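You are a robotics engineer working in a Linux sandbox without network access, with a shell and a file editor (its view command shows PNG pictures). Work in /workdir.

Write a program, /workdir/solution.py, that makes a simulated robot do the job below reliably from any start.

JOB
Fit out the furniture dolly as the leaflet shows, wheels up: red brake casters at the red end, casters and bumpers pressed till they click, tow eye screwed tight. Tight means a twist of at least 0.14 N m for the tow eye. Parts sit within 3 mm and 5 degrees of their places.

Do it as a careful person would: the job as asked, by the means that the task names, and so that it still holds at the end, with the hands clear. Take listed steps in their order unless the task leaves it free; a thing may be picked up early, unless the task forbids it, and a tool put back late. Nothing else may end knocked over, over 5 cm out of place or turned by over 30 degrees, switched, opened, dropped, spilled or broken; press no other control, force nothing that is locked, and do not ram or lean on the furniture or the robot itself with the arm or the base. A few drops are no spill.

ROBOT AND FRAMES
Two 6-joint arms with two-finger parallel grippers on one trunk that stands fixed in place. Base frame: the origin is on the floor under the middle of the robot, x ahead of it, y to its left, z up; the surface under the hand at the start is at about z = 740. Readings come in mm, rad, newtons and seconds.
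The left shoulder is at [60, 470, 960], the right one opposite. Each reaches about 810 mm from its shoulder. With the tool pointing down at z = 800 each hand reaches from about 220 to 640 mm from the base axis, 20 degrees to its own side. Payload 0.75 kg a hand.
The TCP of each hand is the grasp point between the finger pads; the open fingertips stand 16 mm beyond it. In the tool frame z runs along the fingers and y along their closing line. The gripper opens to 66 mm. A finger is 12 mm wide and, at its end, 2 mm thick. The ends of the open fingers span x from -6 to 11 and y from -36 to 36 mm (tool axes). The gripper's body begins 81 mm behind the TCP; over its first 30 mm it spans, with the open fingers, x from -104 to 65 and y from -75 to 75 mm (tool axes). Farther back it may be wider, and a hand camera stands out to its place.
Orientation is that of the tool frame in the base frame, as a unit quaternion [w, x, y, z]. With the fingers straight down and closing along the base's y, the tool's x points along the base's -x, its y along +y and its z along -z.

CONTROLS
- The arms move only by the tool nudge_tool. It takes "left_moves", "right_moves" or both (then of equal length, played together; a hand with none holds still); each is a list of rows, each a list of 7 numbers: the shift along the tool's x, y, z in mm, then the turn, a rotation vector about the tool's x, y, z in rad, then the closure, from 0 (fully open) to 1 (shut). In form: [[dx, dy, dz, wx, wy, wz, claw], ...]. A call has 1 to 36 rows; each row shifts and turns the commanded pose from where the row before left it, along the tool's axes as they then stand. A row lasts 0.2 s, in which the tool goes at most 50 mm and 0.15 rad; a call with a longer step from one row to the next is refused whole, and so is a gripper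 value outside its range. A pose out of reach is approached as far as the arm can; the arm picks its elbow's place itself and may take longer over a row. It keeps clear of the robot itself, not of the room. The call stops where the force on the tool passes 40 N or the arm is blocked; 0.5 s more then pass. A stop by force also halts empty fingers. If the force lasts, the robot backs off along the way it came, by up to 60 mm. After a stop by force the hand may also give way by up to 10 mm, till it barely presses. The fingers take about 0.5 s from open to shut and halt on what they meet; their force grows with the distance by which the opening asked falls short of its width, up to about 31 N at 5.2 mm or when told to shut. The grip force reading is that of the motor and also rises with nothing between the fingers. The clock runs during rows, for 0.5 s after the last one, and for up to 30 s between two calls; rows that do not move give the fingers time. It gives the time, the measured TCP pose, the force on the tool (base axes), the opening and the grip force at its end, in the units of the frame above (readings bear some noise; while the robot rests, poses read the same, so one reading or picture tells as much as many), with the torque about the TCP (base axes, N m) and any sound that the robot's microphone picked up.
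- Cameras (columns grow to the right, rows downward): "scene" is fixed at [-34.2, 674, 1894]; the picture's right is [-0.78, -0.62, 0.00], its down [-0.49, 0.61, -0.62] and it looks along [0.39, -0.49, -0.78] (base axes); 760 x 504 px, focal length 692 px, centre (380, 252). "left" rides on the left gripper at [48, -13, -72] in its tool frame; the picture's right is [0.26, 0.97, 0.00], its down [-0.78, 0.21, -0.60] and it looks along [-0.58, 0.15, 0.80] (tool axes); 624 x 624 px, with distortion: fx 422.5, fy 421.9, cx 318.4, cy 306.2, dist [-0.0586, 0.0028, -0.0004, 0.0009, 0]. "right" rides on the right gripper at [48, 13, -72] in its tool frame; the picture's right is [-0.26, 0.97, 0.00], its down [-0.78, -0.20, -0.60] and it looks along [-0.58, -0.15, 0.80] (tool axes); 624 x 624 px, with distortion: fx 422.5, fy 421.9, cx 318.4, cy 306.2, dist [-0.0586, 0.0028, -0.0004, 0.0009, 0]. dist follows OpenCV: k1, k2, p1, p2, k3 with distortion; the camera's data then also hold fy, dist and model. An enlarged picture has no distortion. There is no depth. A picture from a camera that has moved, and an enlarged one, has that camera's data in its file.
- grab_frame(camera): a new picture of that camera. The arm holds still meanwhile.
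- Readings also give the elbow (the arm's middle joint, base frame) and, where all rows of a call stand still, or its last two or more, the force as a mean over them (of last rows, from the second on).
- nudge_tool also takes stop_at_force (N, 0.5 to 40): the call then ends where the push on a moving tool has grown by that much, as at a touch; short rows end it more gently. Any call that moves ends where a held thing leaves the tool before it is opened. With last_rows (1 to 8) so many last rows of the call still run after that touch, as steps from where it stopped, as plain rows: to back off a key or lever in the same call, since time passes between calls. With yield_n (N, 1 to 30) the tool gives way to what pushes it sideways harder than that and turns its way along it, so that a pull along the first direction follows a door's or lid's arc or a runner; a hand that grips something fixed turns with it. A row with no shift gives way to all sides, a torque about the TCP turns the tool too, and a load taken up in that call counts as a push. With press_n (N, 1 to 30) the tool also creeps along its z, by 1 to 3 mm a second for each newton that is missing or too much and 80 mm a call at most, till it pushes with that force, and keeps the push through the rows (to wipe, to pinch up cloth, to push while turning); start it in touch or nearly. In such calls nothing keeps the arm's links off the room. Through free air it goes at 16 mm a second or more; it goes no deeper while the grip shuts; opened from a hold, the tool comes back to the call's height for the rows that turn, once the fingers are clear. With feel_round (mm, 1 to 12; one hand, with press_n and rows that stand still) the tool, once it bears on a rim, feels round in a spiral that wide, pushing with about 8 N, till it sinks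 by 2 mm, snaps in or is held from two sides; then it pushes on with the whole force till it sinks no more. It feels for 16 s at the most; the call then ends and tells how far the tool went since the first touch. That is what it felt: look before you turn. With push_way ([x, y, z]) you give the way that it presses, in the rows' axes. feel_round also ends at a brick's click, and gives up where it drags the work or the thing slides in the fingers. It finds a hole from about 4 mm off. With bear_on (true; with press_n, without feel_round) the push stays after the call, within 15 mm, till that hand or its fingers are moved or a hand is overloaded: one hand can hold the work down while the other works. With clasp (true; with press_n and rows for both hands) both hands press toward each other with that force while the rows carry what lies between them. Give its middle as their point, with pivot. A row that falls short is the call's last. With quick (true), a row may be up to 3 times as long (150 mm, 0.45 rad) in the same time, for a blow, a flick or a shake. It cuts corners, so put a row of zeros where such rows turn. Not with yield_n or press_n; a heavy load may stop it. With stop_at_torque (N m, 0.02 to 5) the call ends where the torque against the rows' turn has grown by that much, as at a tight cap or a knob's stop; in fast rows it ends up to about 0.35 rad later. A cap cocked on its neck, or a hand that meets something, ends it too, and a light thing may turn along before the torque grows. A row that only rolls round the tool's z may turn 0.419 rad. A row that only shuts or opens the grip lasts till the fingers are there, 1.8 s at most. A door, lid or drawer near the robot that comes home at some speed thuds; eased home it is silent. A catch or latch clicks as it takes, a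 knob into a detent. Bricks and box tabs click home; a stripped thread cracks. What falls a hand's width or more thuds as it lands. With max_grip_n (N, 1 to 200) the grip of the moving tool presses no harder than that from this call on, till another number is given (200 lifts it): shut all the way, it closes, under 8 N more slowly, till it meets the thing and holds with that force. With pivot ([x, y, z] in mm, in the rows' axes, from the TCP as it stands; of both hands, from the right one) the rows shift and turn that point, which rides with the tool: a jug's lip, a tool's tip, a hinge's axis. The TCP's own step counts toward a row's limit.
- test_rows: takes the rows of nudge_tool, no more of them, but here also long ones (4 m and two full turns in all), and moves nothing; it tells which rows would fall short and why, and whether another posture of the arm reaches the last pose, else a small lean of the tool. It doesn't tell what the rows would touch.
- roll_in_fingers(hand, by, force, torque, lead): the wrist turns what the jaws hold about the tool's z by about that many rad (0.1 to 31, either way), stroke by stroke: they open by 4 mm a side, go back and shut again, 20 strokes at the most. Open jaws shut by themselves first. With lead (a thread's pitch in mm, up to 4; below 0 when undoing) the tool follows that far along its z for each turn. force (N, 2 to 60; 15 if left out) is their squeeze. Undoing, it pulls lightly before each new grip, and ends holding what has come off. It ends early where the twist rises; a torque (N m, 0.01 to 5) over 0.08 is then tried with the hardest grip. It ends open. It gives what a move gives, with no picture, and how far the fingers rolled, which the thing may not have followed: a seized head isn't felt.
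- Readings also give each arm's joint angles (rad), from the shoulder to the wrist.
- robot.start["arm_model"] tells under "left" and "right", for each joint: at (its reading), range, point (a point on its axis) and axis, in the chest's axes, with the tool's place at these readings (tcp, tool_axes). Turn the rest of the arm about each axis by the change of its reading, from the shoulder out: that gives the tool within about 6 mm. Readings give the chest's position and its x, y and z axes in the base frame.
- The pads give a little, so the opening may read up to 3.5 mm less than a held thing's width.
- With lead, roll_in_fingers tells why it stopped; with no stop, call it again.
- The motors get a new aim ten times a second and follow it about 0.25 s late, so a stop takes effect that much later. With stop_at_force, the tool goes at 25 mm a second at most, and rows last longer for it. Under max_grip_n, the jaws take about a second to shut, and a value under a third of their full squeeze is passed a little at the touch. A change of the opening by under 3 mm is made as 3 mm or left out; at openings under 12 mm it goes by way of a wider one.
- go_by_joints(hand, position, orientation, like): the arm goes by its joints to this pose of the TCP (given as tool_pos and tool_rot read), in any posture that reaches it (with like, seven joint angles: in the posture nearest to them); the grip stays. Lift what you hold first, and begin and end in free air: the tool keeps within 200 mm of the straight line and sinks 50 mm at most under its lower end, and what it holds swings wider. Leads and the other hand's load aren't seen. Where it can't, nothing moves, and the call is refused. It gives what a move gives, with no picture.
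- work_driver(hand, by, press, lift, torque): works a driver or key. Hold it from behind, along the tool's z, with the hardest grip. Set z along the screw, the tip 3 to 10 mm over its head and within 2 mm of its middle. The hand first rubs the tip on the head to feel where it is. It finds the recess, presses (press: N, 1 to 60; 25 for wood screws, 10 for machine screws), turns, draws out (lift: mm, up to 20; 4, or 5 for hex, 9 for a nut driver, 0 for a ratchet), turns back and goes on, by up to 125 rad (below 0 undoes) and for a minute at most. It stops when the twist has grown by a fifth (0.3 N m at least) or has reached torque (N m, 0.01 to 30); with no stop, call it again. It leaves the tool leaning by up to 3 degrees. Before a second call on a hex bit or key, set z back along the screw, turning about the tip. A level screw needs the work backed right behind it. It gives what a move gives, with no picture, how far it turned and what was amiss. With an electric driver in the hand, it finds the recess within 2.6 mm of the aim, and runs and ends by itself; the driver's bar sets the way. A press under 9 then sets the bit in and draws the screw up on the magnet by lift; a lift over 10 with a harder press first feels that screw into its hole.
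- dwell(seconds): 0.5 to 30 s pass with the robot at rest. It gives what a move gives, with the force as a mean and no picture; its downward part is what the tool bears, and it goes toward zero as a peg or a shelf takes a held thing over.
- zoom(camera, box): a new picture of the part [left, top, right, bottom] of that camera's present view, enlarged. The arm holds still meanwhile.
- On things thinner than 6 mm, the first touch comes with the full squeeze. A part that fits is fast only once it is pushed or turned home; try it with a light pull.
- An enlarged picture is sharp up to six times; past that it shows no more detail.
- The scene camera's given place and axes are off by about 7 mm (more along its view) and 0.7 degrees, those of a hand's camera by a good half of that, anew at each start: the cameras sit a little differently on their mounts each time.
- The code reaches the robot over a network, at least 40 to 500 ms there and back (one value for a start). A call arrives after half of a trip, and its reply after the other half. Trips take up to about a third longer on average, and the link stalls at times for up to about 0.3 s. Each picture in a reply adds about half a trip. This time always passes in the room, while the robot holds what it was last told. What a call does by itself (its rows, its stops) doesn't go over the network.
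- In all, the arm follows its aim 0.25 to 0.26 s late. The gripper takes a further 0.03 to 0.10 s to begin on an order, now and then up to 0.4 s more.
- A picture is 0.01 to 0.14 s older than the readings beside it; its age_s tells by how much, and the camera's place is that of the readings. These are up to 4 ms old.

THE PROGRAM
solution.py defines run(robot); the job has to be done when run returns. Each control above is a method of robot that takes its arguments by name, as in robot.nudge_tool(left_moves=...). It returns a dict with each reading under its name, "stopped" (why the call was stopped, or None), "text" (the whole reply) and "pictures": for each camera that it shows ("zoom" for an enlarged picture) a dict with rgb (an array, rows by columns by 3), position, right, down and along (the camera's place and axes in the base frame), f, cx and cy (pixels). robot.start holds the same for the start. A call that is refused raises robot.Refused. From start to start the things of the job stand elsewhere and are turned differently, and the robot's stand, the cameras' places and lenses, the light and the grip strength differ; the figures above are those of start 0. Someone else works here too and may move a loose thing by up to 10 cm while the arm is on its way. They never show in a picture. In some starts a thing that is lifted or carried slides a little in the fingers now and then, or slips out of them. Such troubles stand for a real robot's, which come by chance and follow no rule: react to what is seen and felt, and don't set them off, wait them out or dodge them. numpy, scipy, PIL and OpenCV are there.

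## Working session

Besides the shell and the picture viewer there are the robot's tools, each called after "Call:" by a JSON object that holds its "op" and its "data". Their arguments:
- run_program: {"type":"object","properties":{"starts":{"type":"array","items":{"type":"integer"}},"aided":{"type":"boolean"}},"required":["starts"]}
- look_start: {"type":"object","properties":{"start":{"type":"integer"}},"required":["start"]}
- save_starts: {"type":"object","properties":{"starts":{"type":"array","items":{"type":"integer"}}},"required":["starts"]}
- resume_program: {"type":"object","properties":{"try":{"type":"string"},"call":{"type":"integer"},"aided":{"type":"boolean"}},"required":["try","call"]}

Start 0 reads:
t: 0.0
left_tool_pos: [301.3, 186.4, 1078.5]
left_tool_rot: [-0.002, 0.0, 1.0, 0.004]
left_contact_force: [0.3, 0.3, -1.2]
left_torque: [0.01, 0.01, 0.0]
left_grip_width: 65.9
left_grip_force: 0.1
left_joint angles: [0.866, 0.052, 0.0, 1.447, 0.0, 1.653, 0.866]
left_elbow: [108.0, 413.0, 1257.0]
right_tool_pos: [278.7, -80.0, 1082.0]
right_tool_rot: [-0.003, 0.0, 1.0, -0.005]
right_contact_force: [-1.1, -0.2, -0.6]
right_torque: [0.0, 0.04, 0.0]
right_grip_width: 65.9
right_grip_force: 0.0
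right_joint angles: [1.059, 0.335, 0.0, 1.04, 0.0, 1.777, 1.059]
right_elbow: [136.1, -334.9, 1223.9]
chest position: [-0.1, -0.1, 959.9]
chest axes: [[1.0, 0.0004, 0.0], [-0.0004, 1.0, 0.0], [0.0, 0.0, 1.0]]
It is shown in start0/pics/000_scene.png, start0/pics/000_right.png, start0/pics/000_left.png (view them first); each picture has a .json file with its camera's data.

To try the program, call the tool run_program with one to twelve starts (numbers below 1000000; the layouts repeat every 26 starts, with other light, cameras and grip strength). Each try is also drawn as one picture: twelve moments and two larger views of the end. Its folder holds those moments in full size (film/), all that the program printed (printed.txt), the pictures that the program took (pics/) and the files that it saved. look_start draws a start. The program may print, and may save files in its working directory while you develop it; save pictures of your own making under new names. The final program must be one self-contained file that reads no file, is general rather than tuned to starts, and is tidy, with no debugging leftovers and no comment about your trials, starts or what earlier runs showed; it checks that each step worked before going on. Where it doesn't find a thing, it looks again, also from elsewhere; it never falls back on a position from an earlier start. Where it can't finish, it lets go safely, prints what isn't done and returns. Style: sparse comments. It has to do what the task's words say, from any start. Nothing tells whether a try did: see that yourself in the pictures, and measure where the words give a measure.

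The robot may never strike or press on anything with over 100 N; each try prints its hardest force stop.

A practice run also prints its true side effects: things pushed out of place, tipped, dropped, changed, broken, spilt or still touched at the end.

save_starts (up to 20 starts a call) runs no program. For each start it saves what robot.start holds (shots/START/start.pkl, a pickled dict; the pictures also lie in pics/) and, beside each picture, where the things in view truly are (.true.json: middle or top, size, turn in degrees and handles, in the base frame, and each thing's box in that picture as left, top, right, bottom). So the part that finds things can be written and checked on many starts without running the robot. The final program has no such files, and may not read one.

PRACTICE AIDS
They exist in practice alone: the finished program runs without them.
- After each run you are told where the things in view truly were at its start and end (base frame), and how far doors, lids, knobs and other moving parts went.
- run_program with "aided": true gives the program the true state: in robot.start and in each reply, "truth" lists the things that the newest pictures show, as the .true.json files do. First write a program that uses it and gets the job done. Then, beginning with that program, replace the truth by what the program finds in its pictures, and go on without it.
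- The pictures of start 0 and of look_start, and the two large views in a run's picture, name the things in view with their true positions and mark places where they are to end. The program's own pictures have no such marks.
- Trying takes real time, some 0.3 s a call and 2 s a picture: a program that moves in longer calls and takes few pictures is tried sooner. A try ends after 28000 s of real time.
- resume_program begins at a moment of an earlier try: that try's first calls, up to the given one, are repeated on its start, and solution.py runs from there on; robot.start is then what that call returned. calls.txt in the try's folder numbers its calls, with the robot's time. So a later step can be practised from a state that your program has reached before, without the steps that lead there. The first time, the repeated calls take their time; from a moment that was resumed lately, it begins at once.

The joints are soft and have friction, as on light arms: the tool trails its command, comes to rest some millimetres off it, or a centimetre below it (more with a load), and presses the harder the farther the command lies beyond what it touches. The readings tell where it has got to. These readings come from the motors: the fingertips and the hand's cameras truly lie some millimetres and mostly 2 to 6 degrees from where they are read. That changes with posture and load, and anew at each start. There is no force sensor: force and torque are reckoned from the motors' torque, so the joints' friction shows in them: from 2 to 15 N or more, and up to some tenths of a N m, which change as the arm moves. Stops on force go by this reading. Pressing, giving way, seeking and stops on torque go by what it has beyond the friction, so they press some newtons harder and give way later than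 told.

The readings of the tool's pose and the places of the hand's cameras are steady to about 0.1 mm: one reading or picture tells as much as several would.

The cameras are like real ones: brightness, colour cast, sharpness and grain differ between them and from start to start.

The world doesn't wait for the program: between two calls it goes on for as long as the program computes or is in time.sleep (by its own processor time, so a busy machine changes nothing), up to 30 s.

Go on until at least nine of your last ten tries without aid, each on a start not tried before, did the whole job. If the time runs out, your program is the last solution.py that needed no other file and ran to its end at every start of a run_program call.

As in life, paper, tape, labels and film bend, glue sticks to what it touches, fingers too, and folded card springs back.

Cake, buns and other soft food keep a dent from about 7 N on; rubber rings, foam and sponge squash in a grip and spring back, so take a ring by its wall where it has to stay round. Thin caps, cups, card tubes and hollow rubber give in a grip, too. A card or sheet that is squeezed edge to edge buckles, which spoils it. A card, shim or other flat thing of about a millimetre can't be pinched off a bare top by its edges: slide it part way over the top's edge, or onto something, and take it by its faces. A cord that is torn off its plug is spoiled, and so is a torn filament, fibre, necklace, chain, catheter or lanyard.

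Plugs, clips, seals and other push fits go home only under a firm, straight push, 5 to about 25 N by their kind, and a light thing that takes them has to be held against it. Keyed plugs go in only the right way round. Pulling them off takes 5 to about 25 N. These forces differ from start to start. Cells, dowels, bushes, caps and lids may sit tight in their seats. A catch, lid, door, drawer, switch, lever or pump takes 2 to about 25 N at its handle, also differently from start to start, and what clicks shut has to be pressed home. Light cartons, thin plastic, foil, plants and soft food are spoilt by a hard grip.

```bash
cd /workdir; ls -laR . | head -50; cat start0/pics/*.json; nproc; free -g; python3 -c "import sys,cv2,scipy,numpy;print(sys.version,cv2.__version__,scipy.__version__,numpy.__version__)"; pip list 2>/dev/null
```

```text
.:
total 16
drwxr-xr-x  4 agent agent 4096 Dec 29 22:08 .
drwxr-xr-x 22 root  root  4096 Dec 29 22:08 ..
drwxr-xr-x  2 agent agent 4096 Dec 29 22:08 pics
drwxr-xr-x  3 agent agent 4096 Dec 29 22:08 start0

./pics:
total 8
drwxr-xr-x 2 agent agent 4096 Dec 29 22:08 .
drwxr-xr-x 4 agent agent 4096 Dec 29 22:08 ..

./start0:
total 12
drwxr-xr-x 3 agent agent 4096 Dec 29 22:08 .
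drwxr-xr-x 4 agent agent 4096 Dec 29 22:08 ..
drwxr-xr-x 2 agent agent 4096 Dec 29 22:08 pics

./start0/pics:
total 1540
drwxr-xr-x 2 agent agent   4096 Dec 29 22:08 .
drwxr-xr-x 3 agent agent   4096 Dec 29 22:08 ..
-rw-r--r-- 1 agent agent    272 Jan  1  1970 000_left.json
-rw-r--r-- 1 agent agent 513185 Jan  1  1970 000_left.png
-rw-r--r-- 1 agent agent    277 Jan  1  1970 000_right.json
-rw-r--r-- 1 agent agent 431021 Jan  1  1970 000_right.png
-rw-r--r-- 1 agent agent    196 Jan  1  1970 000_scene.json
-rw-r--r-- 1 agent agent 603988 Jan  1  1970 000_scene.png
{"position": [253.8, 172.3, 1152.1], "right": [-0.2547, 0.967, 0.007], "down": [0.7783, 0.2007, 0.5949], "along": [0.574, 0.1569, -0.8037], "f": 422.5, "cx": 318.4, "cy": 306.2, "fy": 421.9, "dist": [-0.0586, 0.0028, -0.0004, 0.0009, 0], "model": "radial", "age_s": 0.039}{"position": [231.1, -68.0, 1154.6], "right": [0.2565, 0.9665, -0.0123], "down": [0.7775, -0.1987, 0.5968], "along": [0.5743, -0.1626, -0.8023], "f": 422.5, "cx": 318.4, "cy": 306.2, "fy": 421.9, "dist": [-0.0586, 0.0028, -0.0004, 0.0009, 0], "model": "radial", "age_s": 0.022}{"position": [-34.2, 674.0, 1894.0], "right": [-0.781, -0.6246, 0.0], "down": [-0.4891, 0.6116, -0.6219], "along": [0.3884, -0.4857, -0.7831], "f": 692.4, "cx": 380.0, "cy": 252.0, "age_s": 0.032}2
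               total        used        free      shared  buff/cache   available
Mem:               3           0           3           0           0           3
Swap:              0           0           0
3.13.15 (main, Aug  5 2026, 12:25:43) [GCC 15.3.0] 4.12.0 1.16.1 2.3.5
```

View /workdir/start0/pics/000_scene.png

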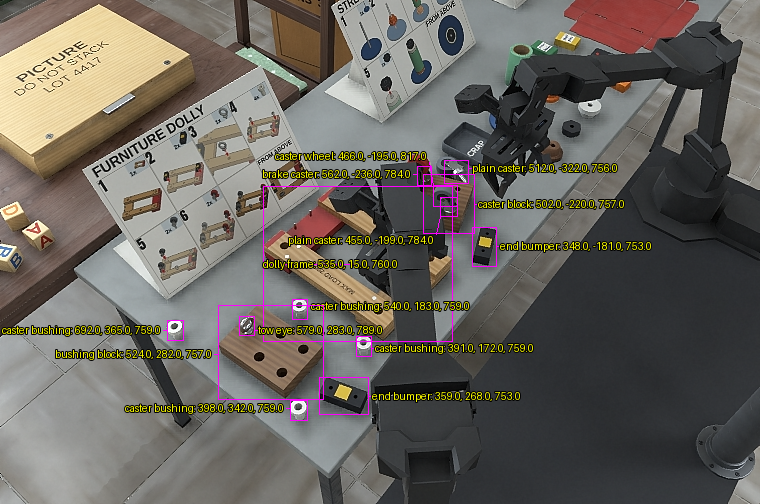

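View /workdir/start0/pics/000_right.png

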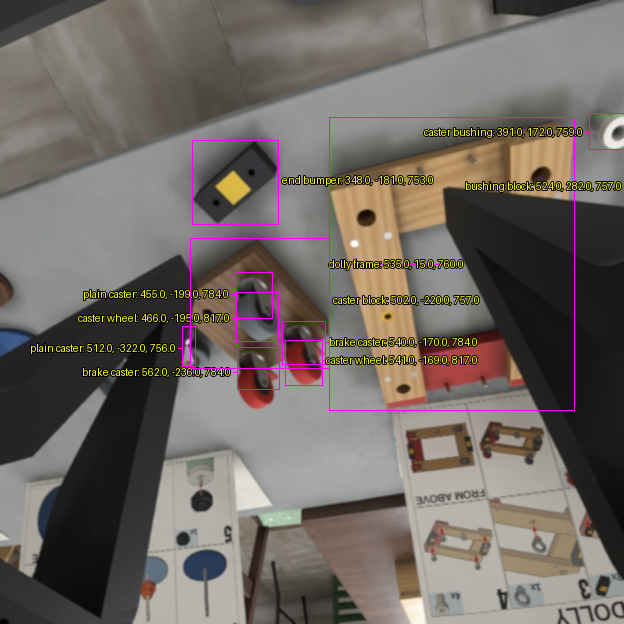

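View /workdir/start0/pics/000_left.png

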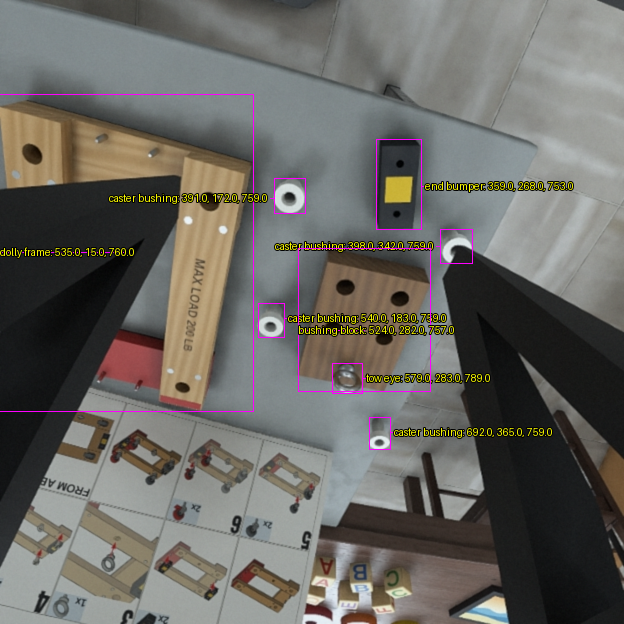

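Call:
{"op": "save_starts", "data": {"starts": [0,1,2,3,4,5,6,7,8,9,10,11,12]}}

```text
shots/0: start.pkl, pics/000_scene.true.json, pics/000_right.true.json, pics/000_left.true.json
shots/1: start.pkl, pics/000_scene.true.json, pics/000_right.true.json, pics/000_left.true.json
shots/2: start.pkl, pics/000_scene.true.json, pics/000_right.true.json, pics/000_left.true.json
shots/3: start.pkl, pics/000_scene.true.json, pics/000_right.true.json, pics/000_left.true.json
shots/4: start.pkl, pics/000_scene.true.json, pics/000_right.true.json, pics/000_left.true.json
shots/5: start.pkl, pics/000_scene.true.json, pics/000_right.true.json, pics/000_left.true.json
shots/6: start.pkl, pics/000_scene.true.json, pics/000_right.true.json, pics/000_left.true.json
shots/7: start.pkl, pics/000_scene.true.json, pics/000_right.true.json, pics/000_left.true.json
shots/8: start.pkl, pics/000_scene.true.json, pics/000_right.true.json, pics/000_left.true.json
shots/9: start.pkl, pics/000_scene.true.json, pics/000_right.true.json, pics/000_left.true.json
shots/10: start.pkl, pics/000_scene.true.json, pics/000_right.true.json, pics/000_left.true.json
shots/11: start.pkl, pics/000_scene.true.json, pics/000_right.true.json, pics/000_left.true.json
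shots/12: start.pkl, pics/000_scene.true.json, pics/000_right.true.json, pics/000_left.true.json
```

```bash
cd /workdir; cat > solution.py <<'E'
from PIL import Image
def run(robot):
    print(robot.start.keys())
    print(robot.start['text'])
    print({k:v for k,v in robot.start.items() if k not in('pictures','text')})
    for i,b in enumerate([[80,60,320,300],[90,130,210,250],[160,90,280,210],[210,70,330,190],[120,180,240,300],[190,130,310,250]]):
        r=robot.zoom(camera='scene',box=b)
        print(r['text'])
    r=robot.zoom(camera='left',box=[0,380,340,624])
    r=robot.zoom(camera='right',box=[380,380,624,624])
    print({k:(v if k!='rgb' else v.shape) for k,v in r['pictures']['zoom'].items()})
    print([m for m in dir(robot) if not m.startswith('_')])
E
```

```text
(no output)
```

Call:
{"op": "run_program", "data": {"starts": [0], "aided": true}}

```text
start 0: the program ran to its end; ended at 5 s after 8 calls; force stops 0; side effects: none; picture: runs/002_start0/film.png
truly, at the start (base frame, mm): dolly frame middle [535.0, 15.0, 760.0], turned -1.0 degrees; caster bushing middle [692.0, 365.0, 759.0], turned -130.0 degrees; caster bushing middle [398.0, 342.0, 759.0], turned -112.0 degrees; caster bushing middle [391.0, 172.0, 759.0], turned 13.0 degrees; caster bushing middle [540.0, 183.0, 759.0], turned -171.0 degrees; plain caster middle [455.0, -199.0, 784.0], turned 19.0 degrees; plain caster middle [512.0, -322.0, 756.0], turned 61.0 degrees; brake caster middle [540.0, -170.0, 784.0], turned 19.0 degrees; brake caster middle [562.0, -236.0, 784.0], turned 19.0 degrees; end bumper middle [359.0, 268.0, 753.0], turned -73.0 degrees; end bumper middle [348.0, -181.0, 753.0], turned 22.0 degrees; tow eye middle [579.0, 283.0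, 789.0], turned -88.0 degrees; caster wheel middle [466.0, -195.0, 817.0], turned to -0.0 degrees (shut 0.0, open 360.0); caster wheel middle [541.0, -169.0, 817.0], turned to 0.0 degrees (shut 0.0, open 360.0); bushing block middle [524.0, 282.0, 757.0], turned -88.0 degrees; caster block middle [502.0, -220.0, 757.0], turned -71.0 degrees
truly, at the end (base frame, mm): dolly frame middle [535.0, 15.0, 760.0], turned -1.0 degrees; caster bushing middle [692.0, 365.0, 759.0], turned -130.0 degrees; caster bushing middle [398.0, 342.0, 759.0], turned -112.0 degrees; caster bushing middle [391.0, 172.0, 759.0], turned 13.0 degrees; caster bushing middle [540.0, 183.0, 759.0], turned -171.0 degrees; plain caster middle [455.0, -199.0, 784.0], turned 19.0 degrees; plain caster middle [512.0, -322.0, 756.0], turned 61.0 degrees; brake caster middle [540.0, -170.0, 784.0], turned 19.0 degrees; brake caster middle [562.0, -236.0, 784.0], turned 19.0 degrees; end bumper middle [359.0, 268.0, 753.0], turned -73.0 degrees; end bumper middle [348.0, -181.0, 753.0], turned 22.0 degrees; tow eye middle [579.0, 283.0, 789.0], turned -88.0 degrees; caster wheel middle [466.0, -195.0, 817.0], turned to -0.0 degrees (shut 0.0, open 360.0); caster wheel middle [541.0, -169.0, 817.0], turned to 0.0 degrees (shut 0.0, open 360.0); bushing block middle [524.0, 282.0, 757.0], turned -88.0 degrees; caster block middle [502.0, -220.0, 757.0], turned -71.0 degrees
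truly, parts that move: caster wheel turns from 0 (shut) to 360 (open) degrees: -0 at the start, -0 to -0 on the way, -0 at the end; caster wheel turns from 0 (shut) to 360 (open) degrees: 0 at the start, 0 to 0 on the way, 0 at the end
': [541.0, -169.0, 817.0], 'moves': 'turns', 'axis': [-0.32, 0.95, 0.0], 'pivot': [541.0, -169.0, 817.0], 'now': 0.0, 'shut_open': [0.0, 360.0]}, {'name': 'bushing block', 'centre': [524.0, 282.0, 757.0], 'size': [110.0, 160.0, 34.0], 'yaw': -88.0, 'tilt': 0, 'foot_top_z': [740.0, 774.0]}, {'name': 'caster block', 'centre': [502.0, -220.0, 757.0], 'size': [120.0, 140.0, 34.0], 'yaw': -71.0, 'tilt': 0, 'foot_top_z': [740.0, 774.0]}], 'arm_model': {'left': {'at': [0.86621, 0.05184, 0.0, 1.44653, -0.00017, 1.65265, 0.86499], 'range': [[-3.05433, 3.05433], [-1.81514, 1.22173], [0.0, 0.0], [0.03491, 3.10669], [-3.05433, 3.05433], [-1.8326, 2.19911], [-3.05433, 3.05433]], 'point': [[60.0, 470.0, -48.0], [60.0, 470.0, 0.0], [60.0, 470.0, 0.0], [108.6, 412.9, 296.5], [237.8, 260.9, 311.0], [302.4, 184.9, 318.2], [301.8, 185.7, 213.5]], 'axis': [[0.0, 0.0, -1.0], [0.7619, 0.6477, 0.0], [0.0, 0.0, 0.0], [0.7619, 0.6477, 0.0], [-0.646, 0.7599, -0.0724], [0.7619, 0.6477, 0.0001], [0.006, -0.0072, 1.0]], 'slides': [False, False, False, False, False, False, False], 'tcp': [301.3, 186.3, 118.5], 'tool_axes': [[-1.0, 0.0004, 0.0052], [0.0005, 1.0, 0.0072], [-0.0052, 0.0072, -1.0]]}, 'right': {'at': [1.06011, 0.33545, 0.0, 1.04057, -0.0007, 1.77744, 1.05889], 'range': [[-3.05433, 3.05433], [-1.81514, 1.22173], [0.0, 0.0], [0.03491, 3.10669], [-3.05433, 3.05433], [-1.8326, 2.19911], [-3.05433, 3.05433]], 'point': [[60.0, -470.0, -48.1], [60.0, -470.0, 0.0], [60.0, -470.0, 0.0], [135.7, -334.8, 263.7], [231.7, -163.6, 302.4], [279.6, -78.0, 321.7], [279.1,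 -79.1, 217.0]], 'axis': [[0.0, 0.0, 1.0], [-0.8724, 0.4888, 0.0], [0.0, 0.0, 0.0], [-0.8724, 0.4888, 0.0], [0.4795, 0.8559, 0.1935], [-0.8723, 0.4889, -0.0007], [-0.0052, -0.0107, -0.9999]], 'slides': [False, False, False, False, False, False, False], 'tcp': [278.6, -80.2, 122.0], 'tool_axes': [[-1.0, -0.0002, 0.0044], [-0.0002, 0.9999, -0.0107], [-0.0044, -0.0107, -0.9999]]}}}
2.10 times; it has an f, cx and cy of its own
4.20 times; it has an f, cx and cy of its own
4.20 times; it has an f, cx and cy of its own
4.20 times; it has an f, cx and cy of its own
4.20 times; it has an f, cx and cy of its own
4.20 times; it has an f, cx and cy of its own
{'position': array([ 231. ,  -68.1, 1155. ]), 'right': array([ 0.2568,  0.9664, -0.012 ]), 'down': array([ 0.7774, -0.1992,  0.5967]), 'along': array([ 0.5742, -0.1625, -0.8024]), 'f': 985.0, 'cx': -141.8, 'cy': -173.0, 'age_s': 0.027, 'rgb': (624, 624, 3)}
['Refused', 'start']
```

```bash
cd /workdir; ls -R runs | head -40; cat runs/002_start0/printed.txt | cut -c1-6000 | head -30; cat shots/0/pics/000_scene.true.json
```

```text
runs:
002_start0

runs/002_start0:
calls.txt
film
film.png
pics
printed.txt
solution.py

runs/002_start0/film:
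00_0s.png
01_0s.png
02_0s.png
03_0s.png
04_0s.png
05_0s.png
06_5s.png
07_5s.png
08_5s.png
09_5s.png
10_5s.png
11_5s.png

runs/002_start0/pics:
000_left.json
000_left.png
000_right.json
000_right.png
000_scene.json
000_scene.png
001_zoom.json
001_zoom.png
002_zoom.json
002_zoom.png
003_zoom.json
003_zoom.png
004_zoom.json
004_zoom.png
dict_keys(['stopped', 'text', 't', 'left_tool_pos', 'left_tool_rot', 'left_contact_force', 'left_torque', 'left_grip_width', 'left_grip_force', 'left_joint angles', 'left_elbow', 'right_tool_pos', 'right_tool_rot', 'right_contact_force', 'right_torque', 'right_grip_width', 'right_grip_force', 'right_joint angles', 'right_elbow', 'chest position', 'chest axes', 'truth', 'pictures', 'arm_model'])
t: 0.0
left_tool_pos: [301.3, 186.4, 1078.5]
left_tool_rot: [-0.002, 0.0, 1.0, 0.004]
left_contact_force: [0.3, 0.3, -1.2]
left_torque: [0.01, 0.01, 0.0]
left_grip_width: 65.9
left_grip_force: 0.1
left_joint angles: [0.866, 0.052, 0.0, 1.447, 0.0, 1.653, 0.866]
left_elbow: [108.0, 413.0, 1257.0]
right_tool_pos: [278.7, -80.0, 1082.0]
right_tool_rot: [-0.003, 0.0, 1.0, -0.005]
right_contact_force: [-1.1, -0.2, -0.6]
right_torque: [0.0, 0.04, 0.0]
right_grip_width: 65.9
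right_grip_force: 0.0
right_joint angles: [1.059, 0.335, 0.0, 1.04, 0.0, 1.777, 1.059]
right_elbow: [136.1, -334.9, 1223.9]
chest position: [-0.1, -0.1, 959.9]
chest axes: [[1.0, 0.0004, 0.0], [-0.0004, 1.0, 0.0], [0.0, 0.0, 1.0]]
{'stopped': None, 't': 0.0, 'left_tool_pos': [301.3, 186.4, 1078.5], 'left_tool_rot': [-0.002, 0.0, 1.0, 0.004], 'left_contact_force': [0.3, 0.3, -1.2], 'left_torque': [0.01, 0.01, 0.0], 'left_grip_width': 65.9, 'left_grip_force': 0.1, 'left_joint angles': [0.866, 0.052, 0.0, 1.447, 0.0, 1.653, 0.866], 'left_elbow': [108.0, 413.0, 1257.0], 'right_tool_pos': [278.7, -80.0, 1082.0], 'right_tool_rot': [-0.003, 0.0, 1.0, -0.005], 'right_contact_force': [-1.1, -0.2, -0.6], 'right_torque': [0.0, 0.04, 0.0], 'right_grip_width': 65.9, 'right_grip_force': 0.0, 'right_joint angles': [1.059, 0.335, 0.0, 1.04, 0.0, 1.777, 1.059], 'right_elbow': [136.1, -334.9, 1223.9], 'chest position': [-0.1, -0.1, 959.9], 'chest axes': [[1.0, 0.0004, 0.0], [-0.0004, 1.0, 0.0], [0.0, 0.0, 1.0]], 'truth': [{'name': 'dolly frame', 'centre': [535.0, 15.0, 760.0], 'size': [320.0, 220.0, 41.0], 'yaw': -1.0, 'tilt': 0, 'foot_top_z': [740.0, 781.0]}, {'name': 'caster bushing', 'centre': [692.0, 365.0, 759.0], 'size': [28.0, 27.0, 38.0], 'yaw': -130.0, 'tilt': 0, 'foot_top_z': [740.0, 778.0]}, {'name': 'caster bushing', 'centre': [398.0, 342.0, 759.0], 'size': [28.0, 27.0, 38.0], 'yaw': -112.0, 'tilt': 0, 'foot_top_z': [740.0, 778.0]}, {'name': 'caster bushing', 'centre': [391.0, 172.0, 759.0], 'size': [28.0, 27.0, 38.0], 'yaw': 13.0, 'tilt': 0, 'foot_top_z': [740.0, 778.0]}, {'name': 'caster bushing', 'centre': [540.0, 183.0, 759.0], 'size': [28.0, 27.0, 38.0], 'yaw': -171.0, 'tilt': 0, 'foot_top_z': [740.0, 778.0]}, {'name': 'plain caster', 'centre': [455.0, -199.0, 784.0], 'size':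 [37.0, 32.0, 80.0], 'yaw': 19.0, 'tilt': 0, 'foot_top_z': [744.0, 824.0]}, {'name': 'plain caster', 'centre': [512.0, -322.0, 756.0], 'size': [37.0, 32.0, 80.0], 'yaw': 61.0, 'tilt': 93, 'foot_top_z': [737.0, 774.0]}, {'name': 'brake caster', 'centre': [540.0, -170.0, 784.0], 'size': [56.0, 32.0, 80.0], 'yaw': 19.0, 'tilt': 0, 'foot_top_z': [744.0, 824.0]}, {'name': 'brake caster', 'centre': [562.0, -236.0, 784.0], 'size': [56.0, 32.0, 80.0], 'yaw': 19.0, 'tilt': 0, 'foot_top_z': [744.0, 824.0]}, {'name': 'end bumper', 'centre': [359.0, 268.0, 753.0], 'size': [34.0, 80.0, 26.0], 'yaw': -73.0, 'tilt': 0, 'foot_top_z': [740.0, 766.0]}, {'name': 'end bumper', 'centre': [348.0, -181.0, 753.0], 'size': [34.0, 80.0, 26.0], 'yaw': 22.0, 'tilt': 0, 'foot_top_z': [740.0, 766.0]}, {'name': 'tow eye', 'centre': [579.0, 283.0, 789.0], 'size': [38.0, 20.0, 51.0], 'yaw': -88.0, 'tilt': 0, 'foot_top_z': [763.0, 814.0]}, {'name': 'caster wheel', 'centre': [466.0, -195.0, 817.0], 'moves': 'turns', 'axis': [-0.32, 0.95, 0.0], 'pivot': [466.0, -195.0, 817.0], 'now': -0.0, 'shut_open': [0.0, 360.0]}, {'name': 'caster wheel', 'centre': [541.0, -169.0, 817.0], 'moves': 'turns', 'axis': [-0.32, 0.95, 0.0], 'pivot': [541.0, -169.0, 817.0], 'now': 0.0, 'shut_open': [0.0, 360.0]}, {'name': 'bushing block', 'centre': [524.0, 282.0, 757.0], 'size': [110.0, 160.0, 34.0], 'yaw': -88.0, 'tilt': 0, 'foot_top_z': [740.0, 774.0]}, {'name': 'caster block', 'centre': [502.0, -220.0, 757.0], 'size': [120.0, 140.0, 34.0], 'yaw': -71.0, 'tilt': 0, 'foot_top_z': [740.0, 774.0]}], 'arm_model': {'left': {'at': [0.86621, 0.05184, 0.0, 1.44653, -0.00017, 1.65265, 0.86499], 'range': [[-3.05433, 3.05433], [-1.81514, 1.22173], [0.0, 0.0], [0.03491, 3.10669], [-3.05433, 3.05433], [-1.8326, 2.19911], [-3.05433, 3.05433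]], 'point': [[60.0, 470.0, -48.0], [60.0, 470.0, 0.0], [60.0, 470.0, 0.0], [108.6, 412.9, 296.5], [237.8, 260.9, 311.0], [302.4, 184.9, 318.2], [301.8, 185.7, 213.5]], 'axis': [[0.0, 0.0, -1.0], [0.7619, 0.6477, 0.0], [0.0, 0.0, 0.0], [0.7619, 0.6477, 0.0], [-0.646, 0.7599, -0.0724], [0.7619, 0.6477, 0.0001], [0.006, -0.0072, 1.0]], 'slides': [False, False, False, False, False, False, False], 'tcp': [301.3, 186.3, 118.5], 'tool_axes': [[-1.0, 0.0004, 0.0052], [0.0005, 1.0, 0.0072], [-0.0052, 0.0072, -1.0]]}, 'right': {'at': [1.06011, 0.33545, 0.0, 1.04057, -0.0007, 1.77744, 1.05889], 'range': [[-3.05433, 3.05433], [-1.81514, 1.22173], [0.0, 0.0], [0.03491, 3.10669], [-3.05433, 3.05433], [-1.8326, 2.19911], [-3.05433, 3.05433]], 'point': [[60.0, -470.0, -48.1], [60.0, -470.0, 0.0], [60.0, -470.0, 0.0], [135.7, -334.8, 263.7], [231.7, -163.6, 302.4], [279.6, -78.0, 321.7], [279.1, -79.1, 217.0]], 'axis': [[0.0, 0.0, 1.0], [-0.8724, 0.4888, 0.0], [0.0, 0.0, 0.0], [-0.8724, 0.4888, 0.0], [0.4795, 0.8559, 0.1935], [-0.8723, 0.4889, -0.0007], [-0.0052, -0.0107, -0.9999]], 'slides': [False, False, False, False, False, False, False], 'tcp': [278.6, -80.2, 122.0], 'tool_axes': [[-1.0, -0.0002, 0.0044], [-0.0002, 0.9999, -0.0107], [-0.0044, -0.0107, -0.9999]]}}}
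2.10 times; it has an f, cx and cy of its own
4.20 times; it has an f, cx and cy of its own
4.20 times; it has an f, cx and cy of its own
4.20 times; it has an f, cx and cy of its own
4.20 times; it has an f, cx and cy of its own
4.20 times; it has an f, cx and cy of its own
{'position': array([ 231. ,  -68.1, 1155. ]), 'right': array([ 0.2568,  0.9664, -0.012 ]), 'down': array([ 0.7774, -0.1992,  0.5967]), 'along': array([ 0.5742, -0.1625, -0.8024]), 'f': 985.0, 'cx': -141.8, 'cy': -173.0, 'age_s': 0.027, 'rgb': (624, 624, 3)}
['Refused', 'start']
{"time_s": 0.0, "things": [{"name": "dolly frame", "centre": [535.0, 15.0, 760.0], "size": [320.0, 220.0, 41.0], "yaw": -1.0, "tilt": 0, "foot_top_z": [740.0, 781.0], "box": [263, 186, 452, 341]}, {"name": "caster bushing", "centre": [692.0, 365.0, 759.0], "size": [28.0, 27.0, 38.0], "yaw": -130.0, "tilt": 0, "foot_top_z": [740.0, 778.0], "box": [167, 320, 183, 340]}, {"name": "caster bushing", "centre": [398.0, 342.0, 759.0], "size": [28.0, 27.0, 38.0], "yaw": -112.0, "tilt": 0, "foot_top_z": [740.0, 778.0], "box": [290, 400, 307, 420]}, {"name": "caster bushing", "centre": [391.0, 172.0, 759.0], "size": [28.0, 27.0, 38.0], "yaw": 13.0, "tilt": 0, "foot_top_z": [740.0, 778.0], "box": [356, 336, 371, 356]}, {"name": "caster bushing", "centre": [540.0, 183.0, 759.0], "size": [28.0, 27.0, 38.0], "yaw": -171.0, "tilt": 0, "foot_top_z": [740.0, 778.0], "box": [292, 299, 307, 319]}, {"name": "plain caster", "centre": [455.0, -199.0, 784.0], "size": [37.0, 32.0, 80.0], "yaw": 19.0, "tilt": 0, "foot_top_z": [744.0, 824.0], "box": [440, 197, 457, 216]}, {"name": "plain caster", "centre": [512.0, -322.0, 756.0], "size": [37.0, 32.0, 80.0], "yaw": 61.0, "tilt": 93, "foot_top_z": [737.0, 774.0], "box": [444, 160, 468, 183]}, {"name": "brake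 caster", "centre": [540.0, -170.0, 784.0], "size": [56.0, 32.0, 80.0], "yaw": 19.0, "tilt": 0, "foot_top_z": [744.0, 824.0]}, {"name": "brake caster", "centre": [562.0, -236.0, 784.0], "size": [56.0, 32.0, 80.0], "yaw": 19.0, "tilt": 0, "foot_top_z": [744.0, 824.0], "box": [417, 166, 431, 185]}, {"name": "end bumper", "centre": [359.0, 268.0, 753.0], "size": [34.0, 80.0, 26.0], "yaw": -73.0, "tilt": 0, "foot_top_z": [740.0, 766.0], "box": [319, 377, 368, 414]}, {"name": "end bumper", "centre": [348.0, -181.0, 753.0], "size": [34.0, 80.0, 26.0], "yaw": 22.0, "tilt": 0, "foot_top_z": [740.0, 766.0], "box": [472, 227, 496, 266]}, {"name": "tow eye", "centre": [579.0, 283.0, 789.0], "size": [38.0, 20.0, 51.0], "yaw": -88.0, "tilt": 0, "foot_top_z": [763.0, 814.0], "box": [239, 316, 254, 335]}, {"name": "caster wheel", "centre": [466.0, -195.0, 817.0], "moves": "turns", "axis": [-0.32, 0.95, 0.0], "pivot": [466.0, -195.0, 817.0], "now": -0.0, "shut_open": [0.0, 360.0], "box": [433, 185, 457, 206]}, {"name": "caster wheel", "centre": [541.0, -169.0, 817.0], "moves": "turns", "axis": [-0.32, 0.95, 0.0], "pivot": [541.0, -169.0, 817.0], "now": 0.0, "shut_open": [0.0, 360.0]}, {"name": "bushing block", "centre": [524.0, 282.0, 757.0], "size": [110.0, 160.0, 34.0], "yaw": -88.0, "tilt": 0, "foot_top_z": [740.0, 774.0], "box": [218, 305, 323, 399]}, {"name": "caster block", "centre": [502.0, -220.0, 757.0], "size": [120.0, 140.0, 34.0], "yaw": -71.0, "tilt": 0, "foot_top_z": [740.0, 774.0], "box": [423, 174, 474, 233]}]}
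```

View /workdir/runs/002_start0/pics/001_zoom.png

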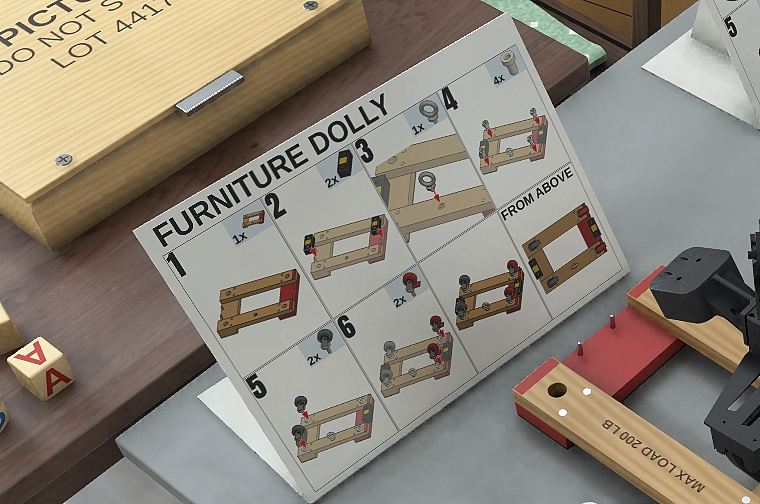

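```bash
cd /workdir; ls runs/002_start0/pics; cat runs/002_start0/calls.txt; python3 -c "
from PIL import Image
import glob
ims=[Image.open(f'runs/002_start0/pics/00{i}_zoom.png') for i in (2,3,4,5,6)]
print([i.size for i in ims])
W=Image.new('RGB',(504*3,504*2))
for k,i in enumerate(ims): W.paste(i,(k%3*504,k//3*504))
W.save('/tmp/a.png')
"
```

```text
000_left.json
000_left.png
000_right.json
000_right.png
000_scene.json
000_scene.png
001_zoom.json
001_zoom.png
002_zoom.json
002_zoom.png
003_zoom.json
003_zoom.png
004_zoom.json
004_zoom.png
005_zoom.json
005_zoom.png
006_zoom.json
006_zoom.png
007_zoom.json
007_zoom.png
008_zoom.json
008_zoom.png
1 0.3 s zoom
2 0.9 s zoom
3 1.5 s zoom
4 2.2 s zoom
5 2.8 s zoom
6 3.5 s zoom
7 4.1 s zoom
8 4.8 s zoom
[(760, 504), (760, 504), (760, 504), (760, 504), (760, 504)]
```

View /tmp/a.png

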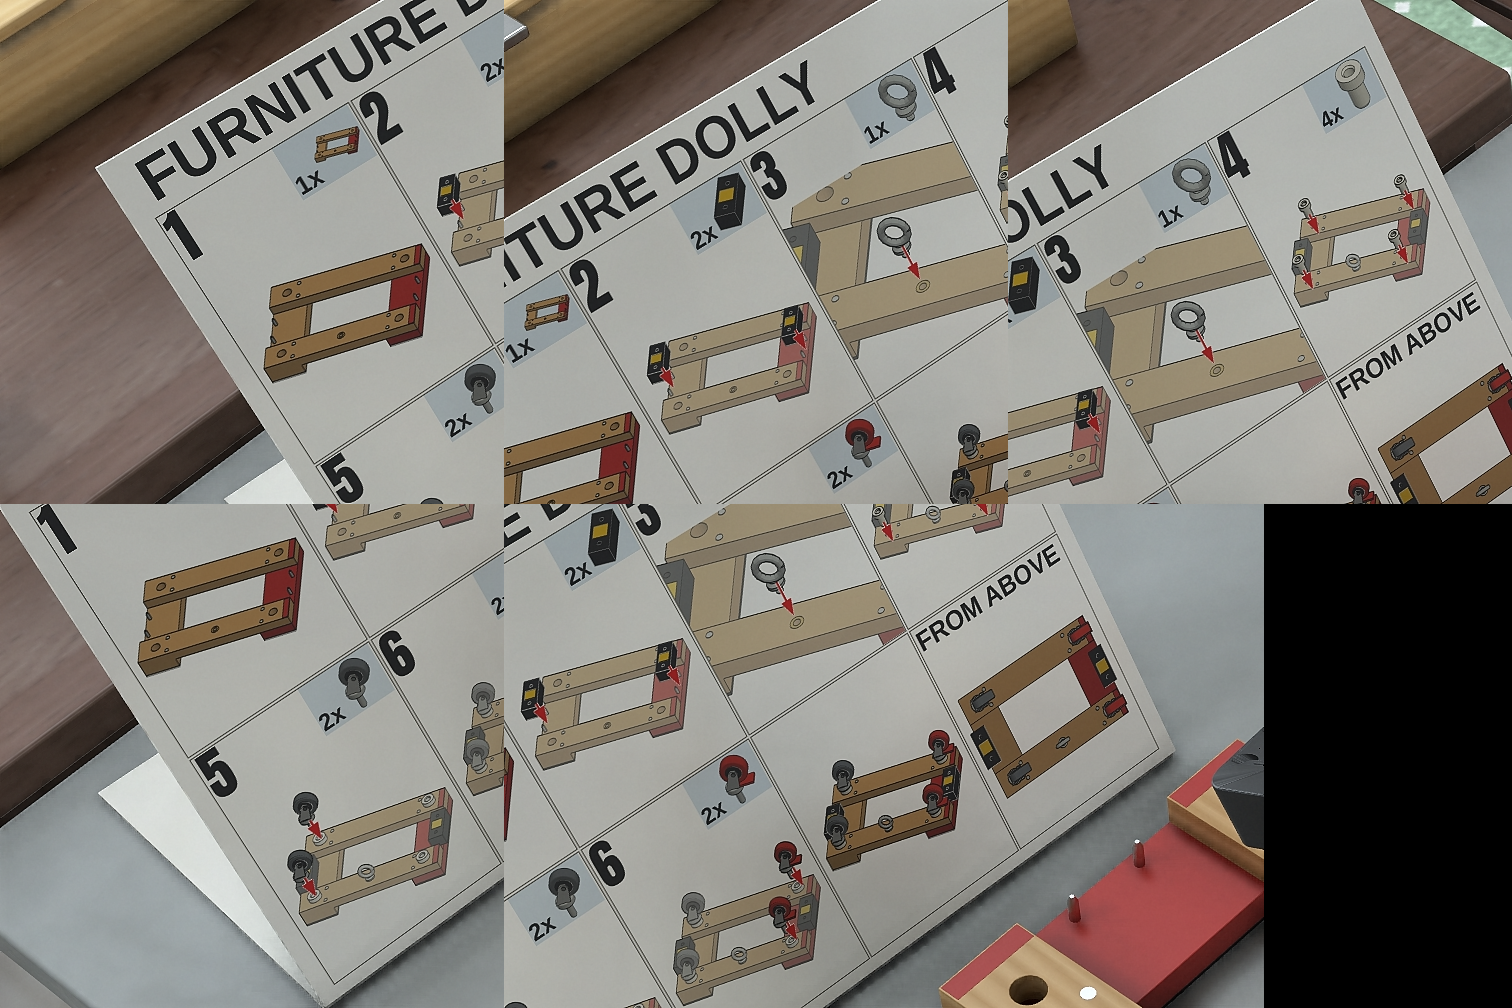

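```bash
cd /workdir; mkdir -p tools; cat > tools/lay.py <<'E'
import json,sys,glob
for s in sys.argv[1:]:
    T={}
    for c in('scene','left','right'):
        for t in json.load(open(f'shots/{s}/pics/000_{c}.true.json'))['things']:
            T[(t['name'],tuple(t.get('centre',t.get('top',[]))))]=t
    print('== start',s)
    print('; '.join(f"{t['name']} {[int(x) for x in t['centre']]} y{t.get('yaw',0):.0f}"+(f" TILT{t['tilt']}" if t.get('tilt') else '') for t in T.values() if 'wheel' not in t['name']))
E
python3 tools/lay.py 0 1 2 3 4 5 6 7 8 9 10 11 12
python3 -c "
from PIL import Image
W=Image.new('RGB',(760*2,504*3))
for k in range(6): W.paste(Image.open(f'shots/{k+1}/pics/000_scene.png'),(k%2*760,k//2*504))
W.save('/tmp/a.png')
"
```

```text
== start 0
dolly frame [535, 15, 760] y-1; caster bushing [692, 365, 759] y-130; caster bushing [398, 342, 759] y-112; caster bushing [391, 172, 759] y13; caster bushing [540, 183, 759] y-171; plain caster [455, -199, 784] y19; plain caster [512, -322, 756] y61 TILT93; brake caster [540, -170, 784] y19; brake caster [562, -236, 784] y19; end bumper [359, 268, 753] y-73; end bumper [348, -181, 753] y22; tow eye [579, 283, 789] y-88; bushing block [524, 282, 757] y-88; caster block [502, -220, 757] y-71
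== start 1
dolly frame [481, 1, 760] y10; caster bushing [616, 180, 759] y-80; caster bushing [701, 321, 759] y19; caster bushing [358, 324, 759] y-5; caster bushing [366, 223, 759] y41; plain caster [487, -229, 784] y-17; plain caster [466, -296, 784] y-17; brake caster [572, -256, 784] y-17; brake caster [551, -323, 784] y-17; end bumper [304, 235, 753] y-4; end bumper [385, -223, 753] y170; tow eye [541, 286, 789] y-90; bushing block [486, 287, 757] y-90
== start 2
dolly frame [422, 86, 760] y-177; caster bushing [437, 366, 759] y-158; caster bushing [648, 304, 759] y-112; caster bushing [649, 238, 759] y66; caster bushing [384, -74, 759] y34; plain caster [414, -226, 784] y6; plain caster [421, -296, 784] y6; brake caster [525, -120, 754] y28 TILT91; brake caster [546, -297, 755] y109 TILT91; end bumper [351, 333, 753] y40; end bumper [353, -138, 753] y-93; tow eye [545, 284, 789] y-90; caster block [455, -257, 757] y-84
== start 3
dolly frame [550, 127, 760] y-83; caster bushing [330, 296, 759] y49; caster bushing [333, 104, 759] y-39; caster bushing [627, 439, 764] y91 TILT5; caster bushing [410, 350, 759] y-2; plain caster [504, -146, 784] y-3; plain caster [500, -216, 784] y-3; brake caster [593, -151, 784] y-3; brake caster [590, -221, 784] y-3; end bumper [377, 440, 753] y-83; end bumper [367, -113, 753] y-95; tow eye [599, 375, 789] y-95; bushing block [545, 380, 757] y-95
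== start 4
dolly frame [555, 27, 760] y86; caster bushing [360, 291, 759] y-104; caster bushing [367, 212, 759] y-158; caster bushing [308, 231, 759] y60; caster bushing [548, 368, 751] y0 TILT79; plain caster [536, -241, 784] y27; plain caster [568, -303, 784] y27; brake caster [616, -200, 784] y27; brake caster [648, -263, 784] y27; end bumper [377, 111, 753] y25; end bumper [361, -153, 753] y-92; tow eye [550, 279, 789] y-95; top hub [330, -710, 756] y90; bushing block [496, 284, 757] y-95; tension knob [330, -620, 752] y90; new brake [440, -710, 756] y90
== start 5
dolly frame [510, -75, 760] y-90; caster bushing [619, 266, 759] y-1; caster bushing [669, -92, 759] y-169; caster bushing [423, 204, 759] y22; caster bushing [408, 145, 759] y-1; plain caster [572, -292, 784] y-13; plain caster [507, -371, 756] y-12 TILT93; brake caster [660, -312, 784] y-13; brake caster [618, -404, 779] y88 TILT3; end bumper [348, -11, 753] y-2; end bumper [418, -335, 753] y-165; tow eye [636, 162, 789] y-97; bushing block [581, 169, 757] y-97
== start 6
dolly frame [505, 60, 760] y-1; caster bushing [365, 240, 759] y111; caster bushing [574, 256, 759] y93; caster bushing [391, 391, 759] y154; caster bushing [483, 319, 764] y83 TILT6; plain caster [462, -142, 784] y23; plain caster [489, -207, 784] y23; brake caster [545, -108, 784] y23; brake caster [572, -172, 784] y23; end bumper [449, 235, 753] y10; end bumper [374, -162, 753] y-26; tow eye [595, 384, 789] y-90; bushing block [540, 385, 757] y-90
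== start 7
dolly frame [530, 39, 760] y179; caster bushing [293, 388, 759] y-110; caster bushing [431, 225, 759] y-10; caster bushing [537, 228, 759] y63; caster bushing [296, 177, 759] y-143; plain caster [451, -139, 784] y4; plain caster [466, -240, 784] y41 TILT4; brake caster [644, -162, 754] y-41 TILT91; brake caster [544, -254, 755] y71 TILT92; end bumper [338, 267, 753] y-27; end bumper [367, -255, 753] y174; tow eye [558, 317, 789] y-92; bushing block [503, 319, 757] y-92; caster block [491, -171, 757] y-86
== start 8
dolly frame [456, 91, 760] y-91; caster bushing [679, 243, 759] y44; caster bushing [637, 173, 759] y-37; caster bushing [424, 422, 759] y133; plain caster [575, -135, 784] y-19; plain caster [552, -201, 784] y-19; brake caster [659, -164, 784] y-19; brake caster [636, -230, 784] y-19; end bumper [338, 318, 753] y60; tow eye [554, 329, 789] y-92; top hub [330, -660, 756] y90; new brake [440, -660, 756] y90; tension knob [330, -570, 752] y90; narrow film roll [540, -660, 790] y90; bushing block [499, 331, 757] y-92; film dispenser stand [455, -525, 817] y-90
== start 9
dolly frame [542, 29, 760] y-11; caster bushing [681, 403, 759] y39; caster bushing [500, 246, 759] y62; caster bushing [679, 236, 759] y-13; caster bushing [366, 380, 759] y-26; plain caster [441, -190, 784] y4; plain caster [446, -260, 784] y4; brake caster [531, -184, 784] y4; brake caster [535, -254, 784] y4; end bumper [353, 296, 753] y124; end bumper [356, -174, 753] y1; tow eye [602, 331, 789] y-88; caster block [481, -223, 757] y-86
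== start 10
dolly frame [534, -16, 760] y96; caster bushing [387, 260, 759] y99; caster bushing [330, 246, 759] y154; caster bushing [368, 67, 759] y-98; caster bushing [278, 231, 759] y0; plain caster [487, -244, 784] y5; plain caster [488, -378, 756] y-107 TILT93; brake caster [576, -236, 784] y5; brake caster [582, -306, 784] y5; end bumper [331, 159, 753] y180; end bumper [329, -251, 753] y-21; tow eye [586, 239, 789] y-99; caster block [527, -276, 757] y-85; bushing block [532, 249, 757] y-99
== start 11
dolly frame [440, 101, 760] y-89; caster bushing [587, 273, 759] y166; caster bushing [360, 329, 759] y-71; caster bushing [448, 302, 759] y104; caster bushing [528, 304, 759] y-39; plain caster [443, -105, 784] y0; plain caster [348, -207, 756] y92 TILT93; brake caster [532, -105, 784] y0; brake caster [623, -245, 754] y-41 TILT91; end bumper [351, 419, 753] y17; end bumper [312, -144, 753] y-98; tow eye [541, 408, 789] y-89; caster block [480, -140, 757] y-90
== start 12
dolly frame [458, 9, 760] y-89; caster bushing [617, 281, 759] y86; caster bushing [304, 23, 759] y29; caster bushing [621, 172, 759] y42; caster bushing [331, 312, 759] y151; plain caster [456, -202, 784] y4; plain caster [371, -307, 756] y25 TILT93; brake caster [546, -196, 784] y4; brake caster [531, -322, 754] y82 TILT91; end bumper [309, 214, 753] y-92; end bumper [301, -229, 753] y-11; tow eye [526, 272, 789] y-80; bushing block [472, 263, 757] y-80
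```

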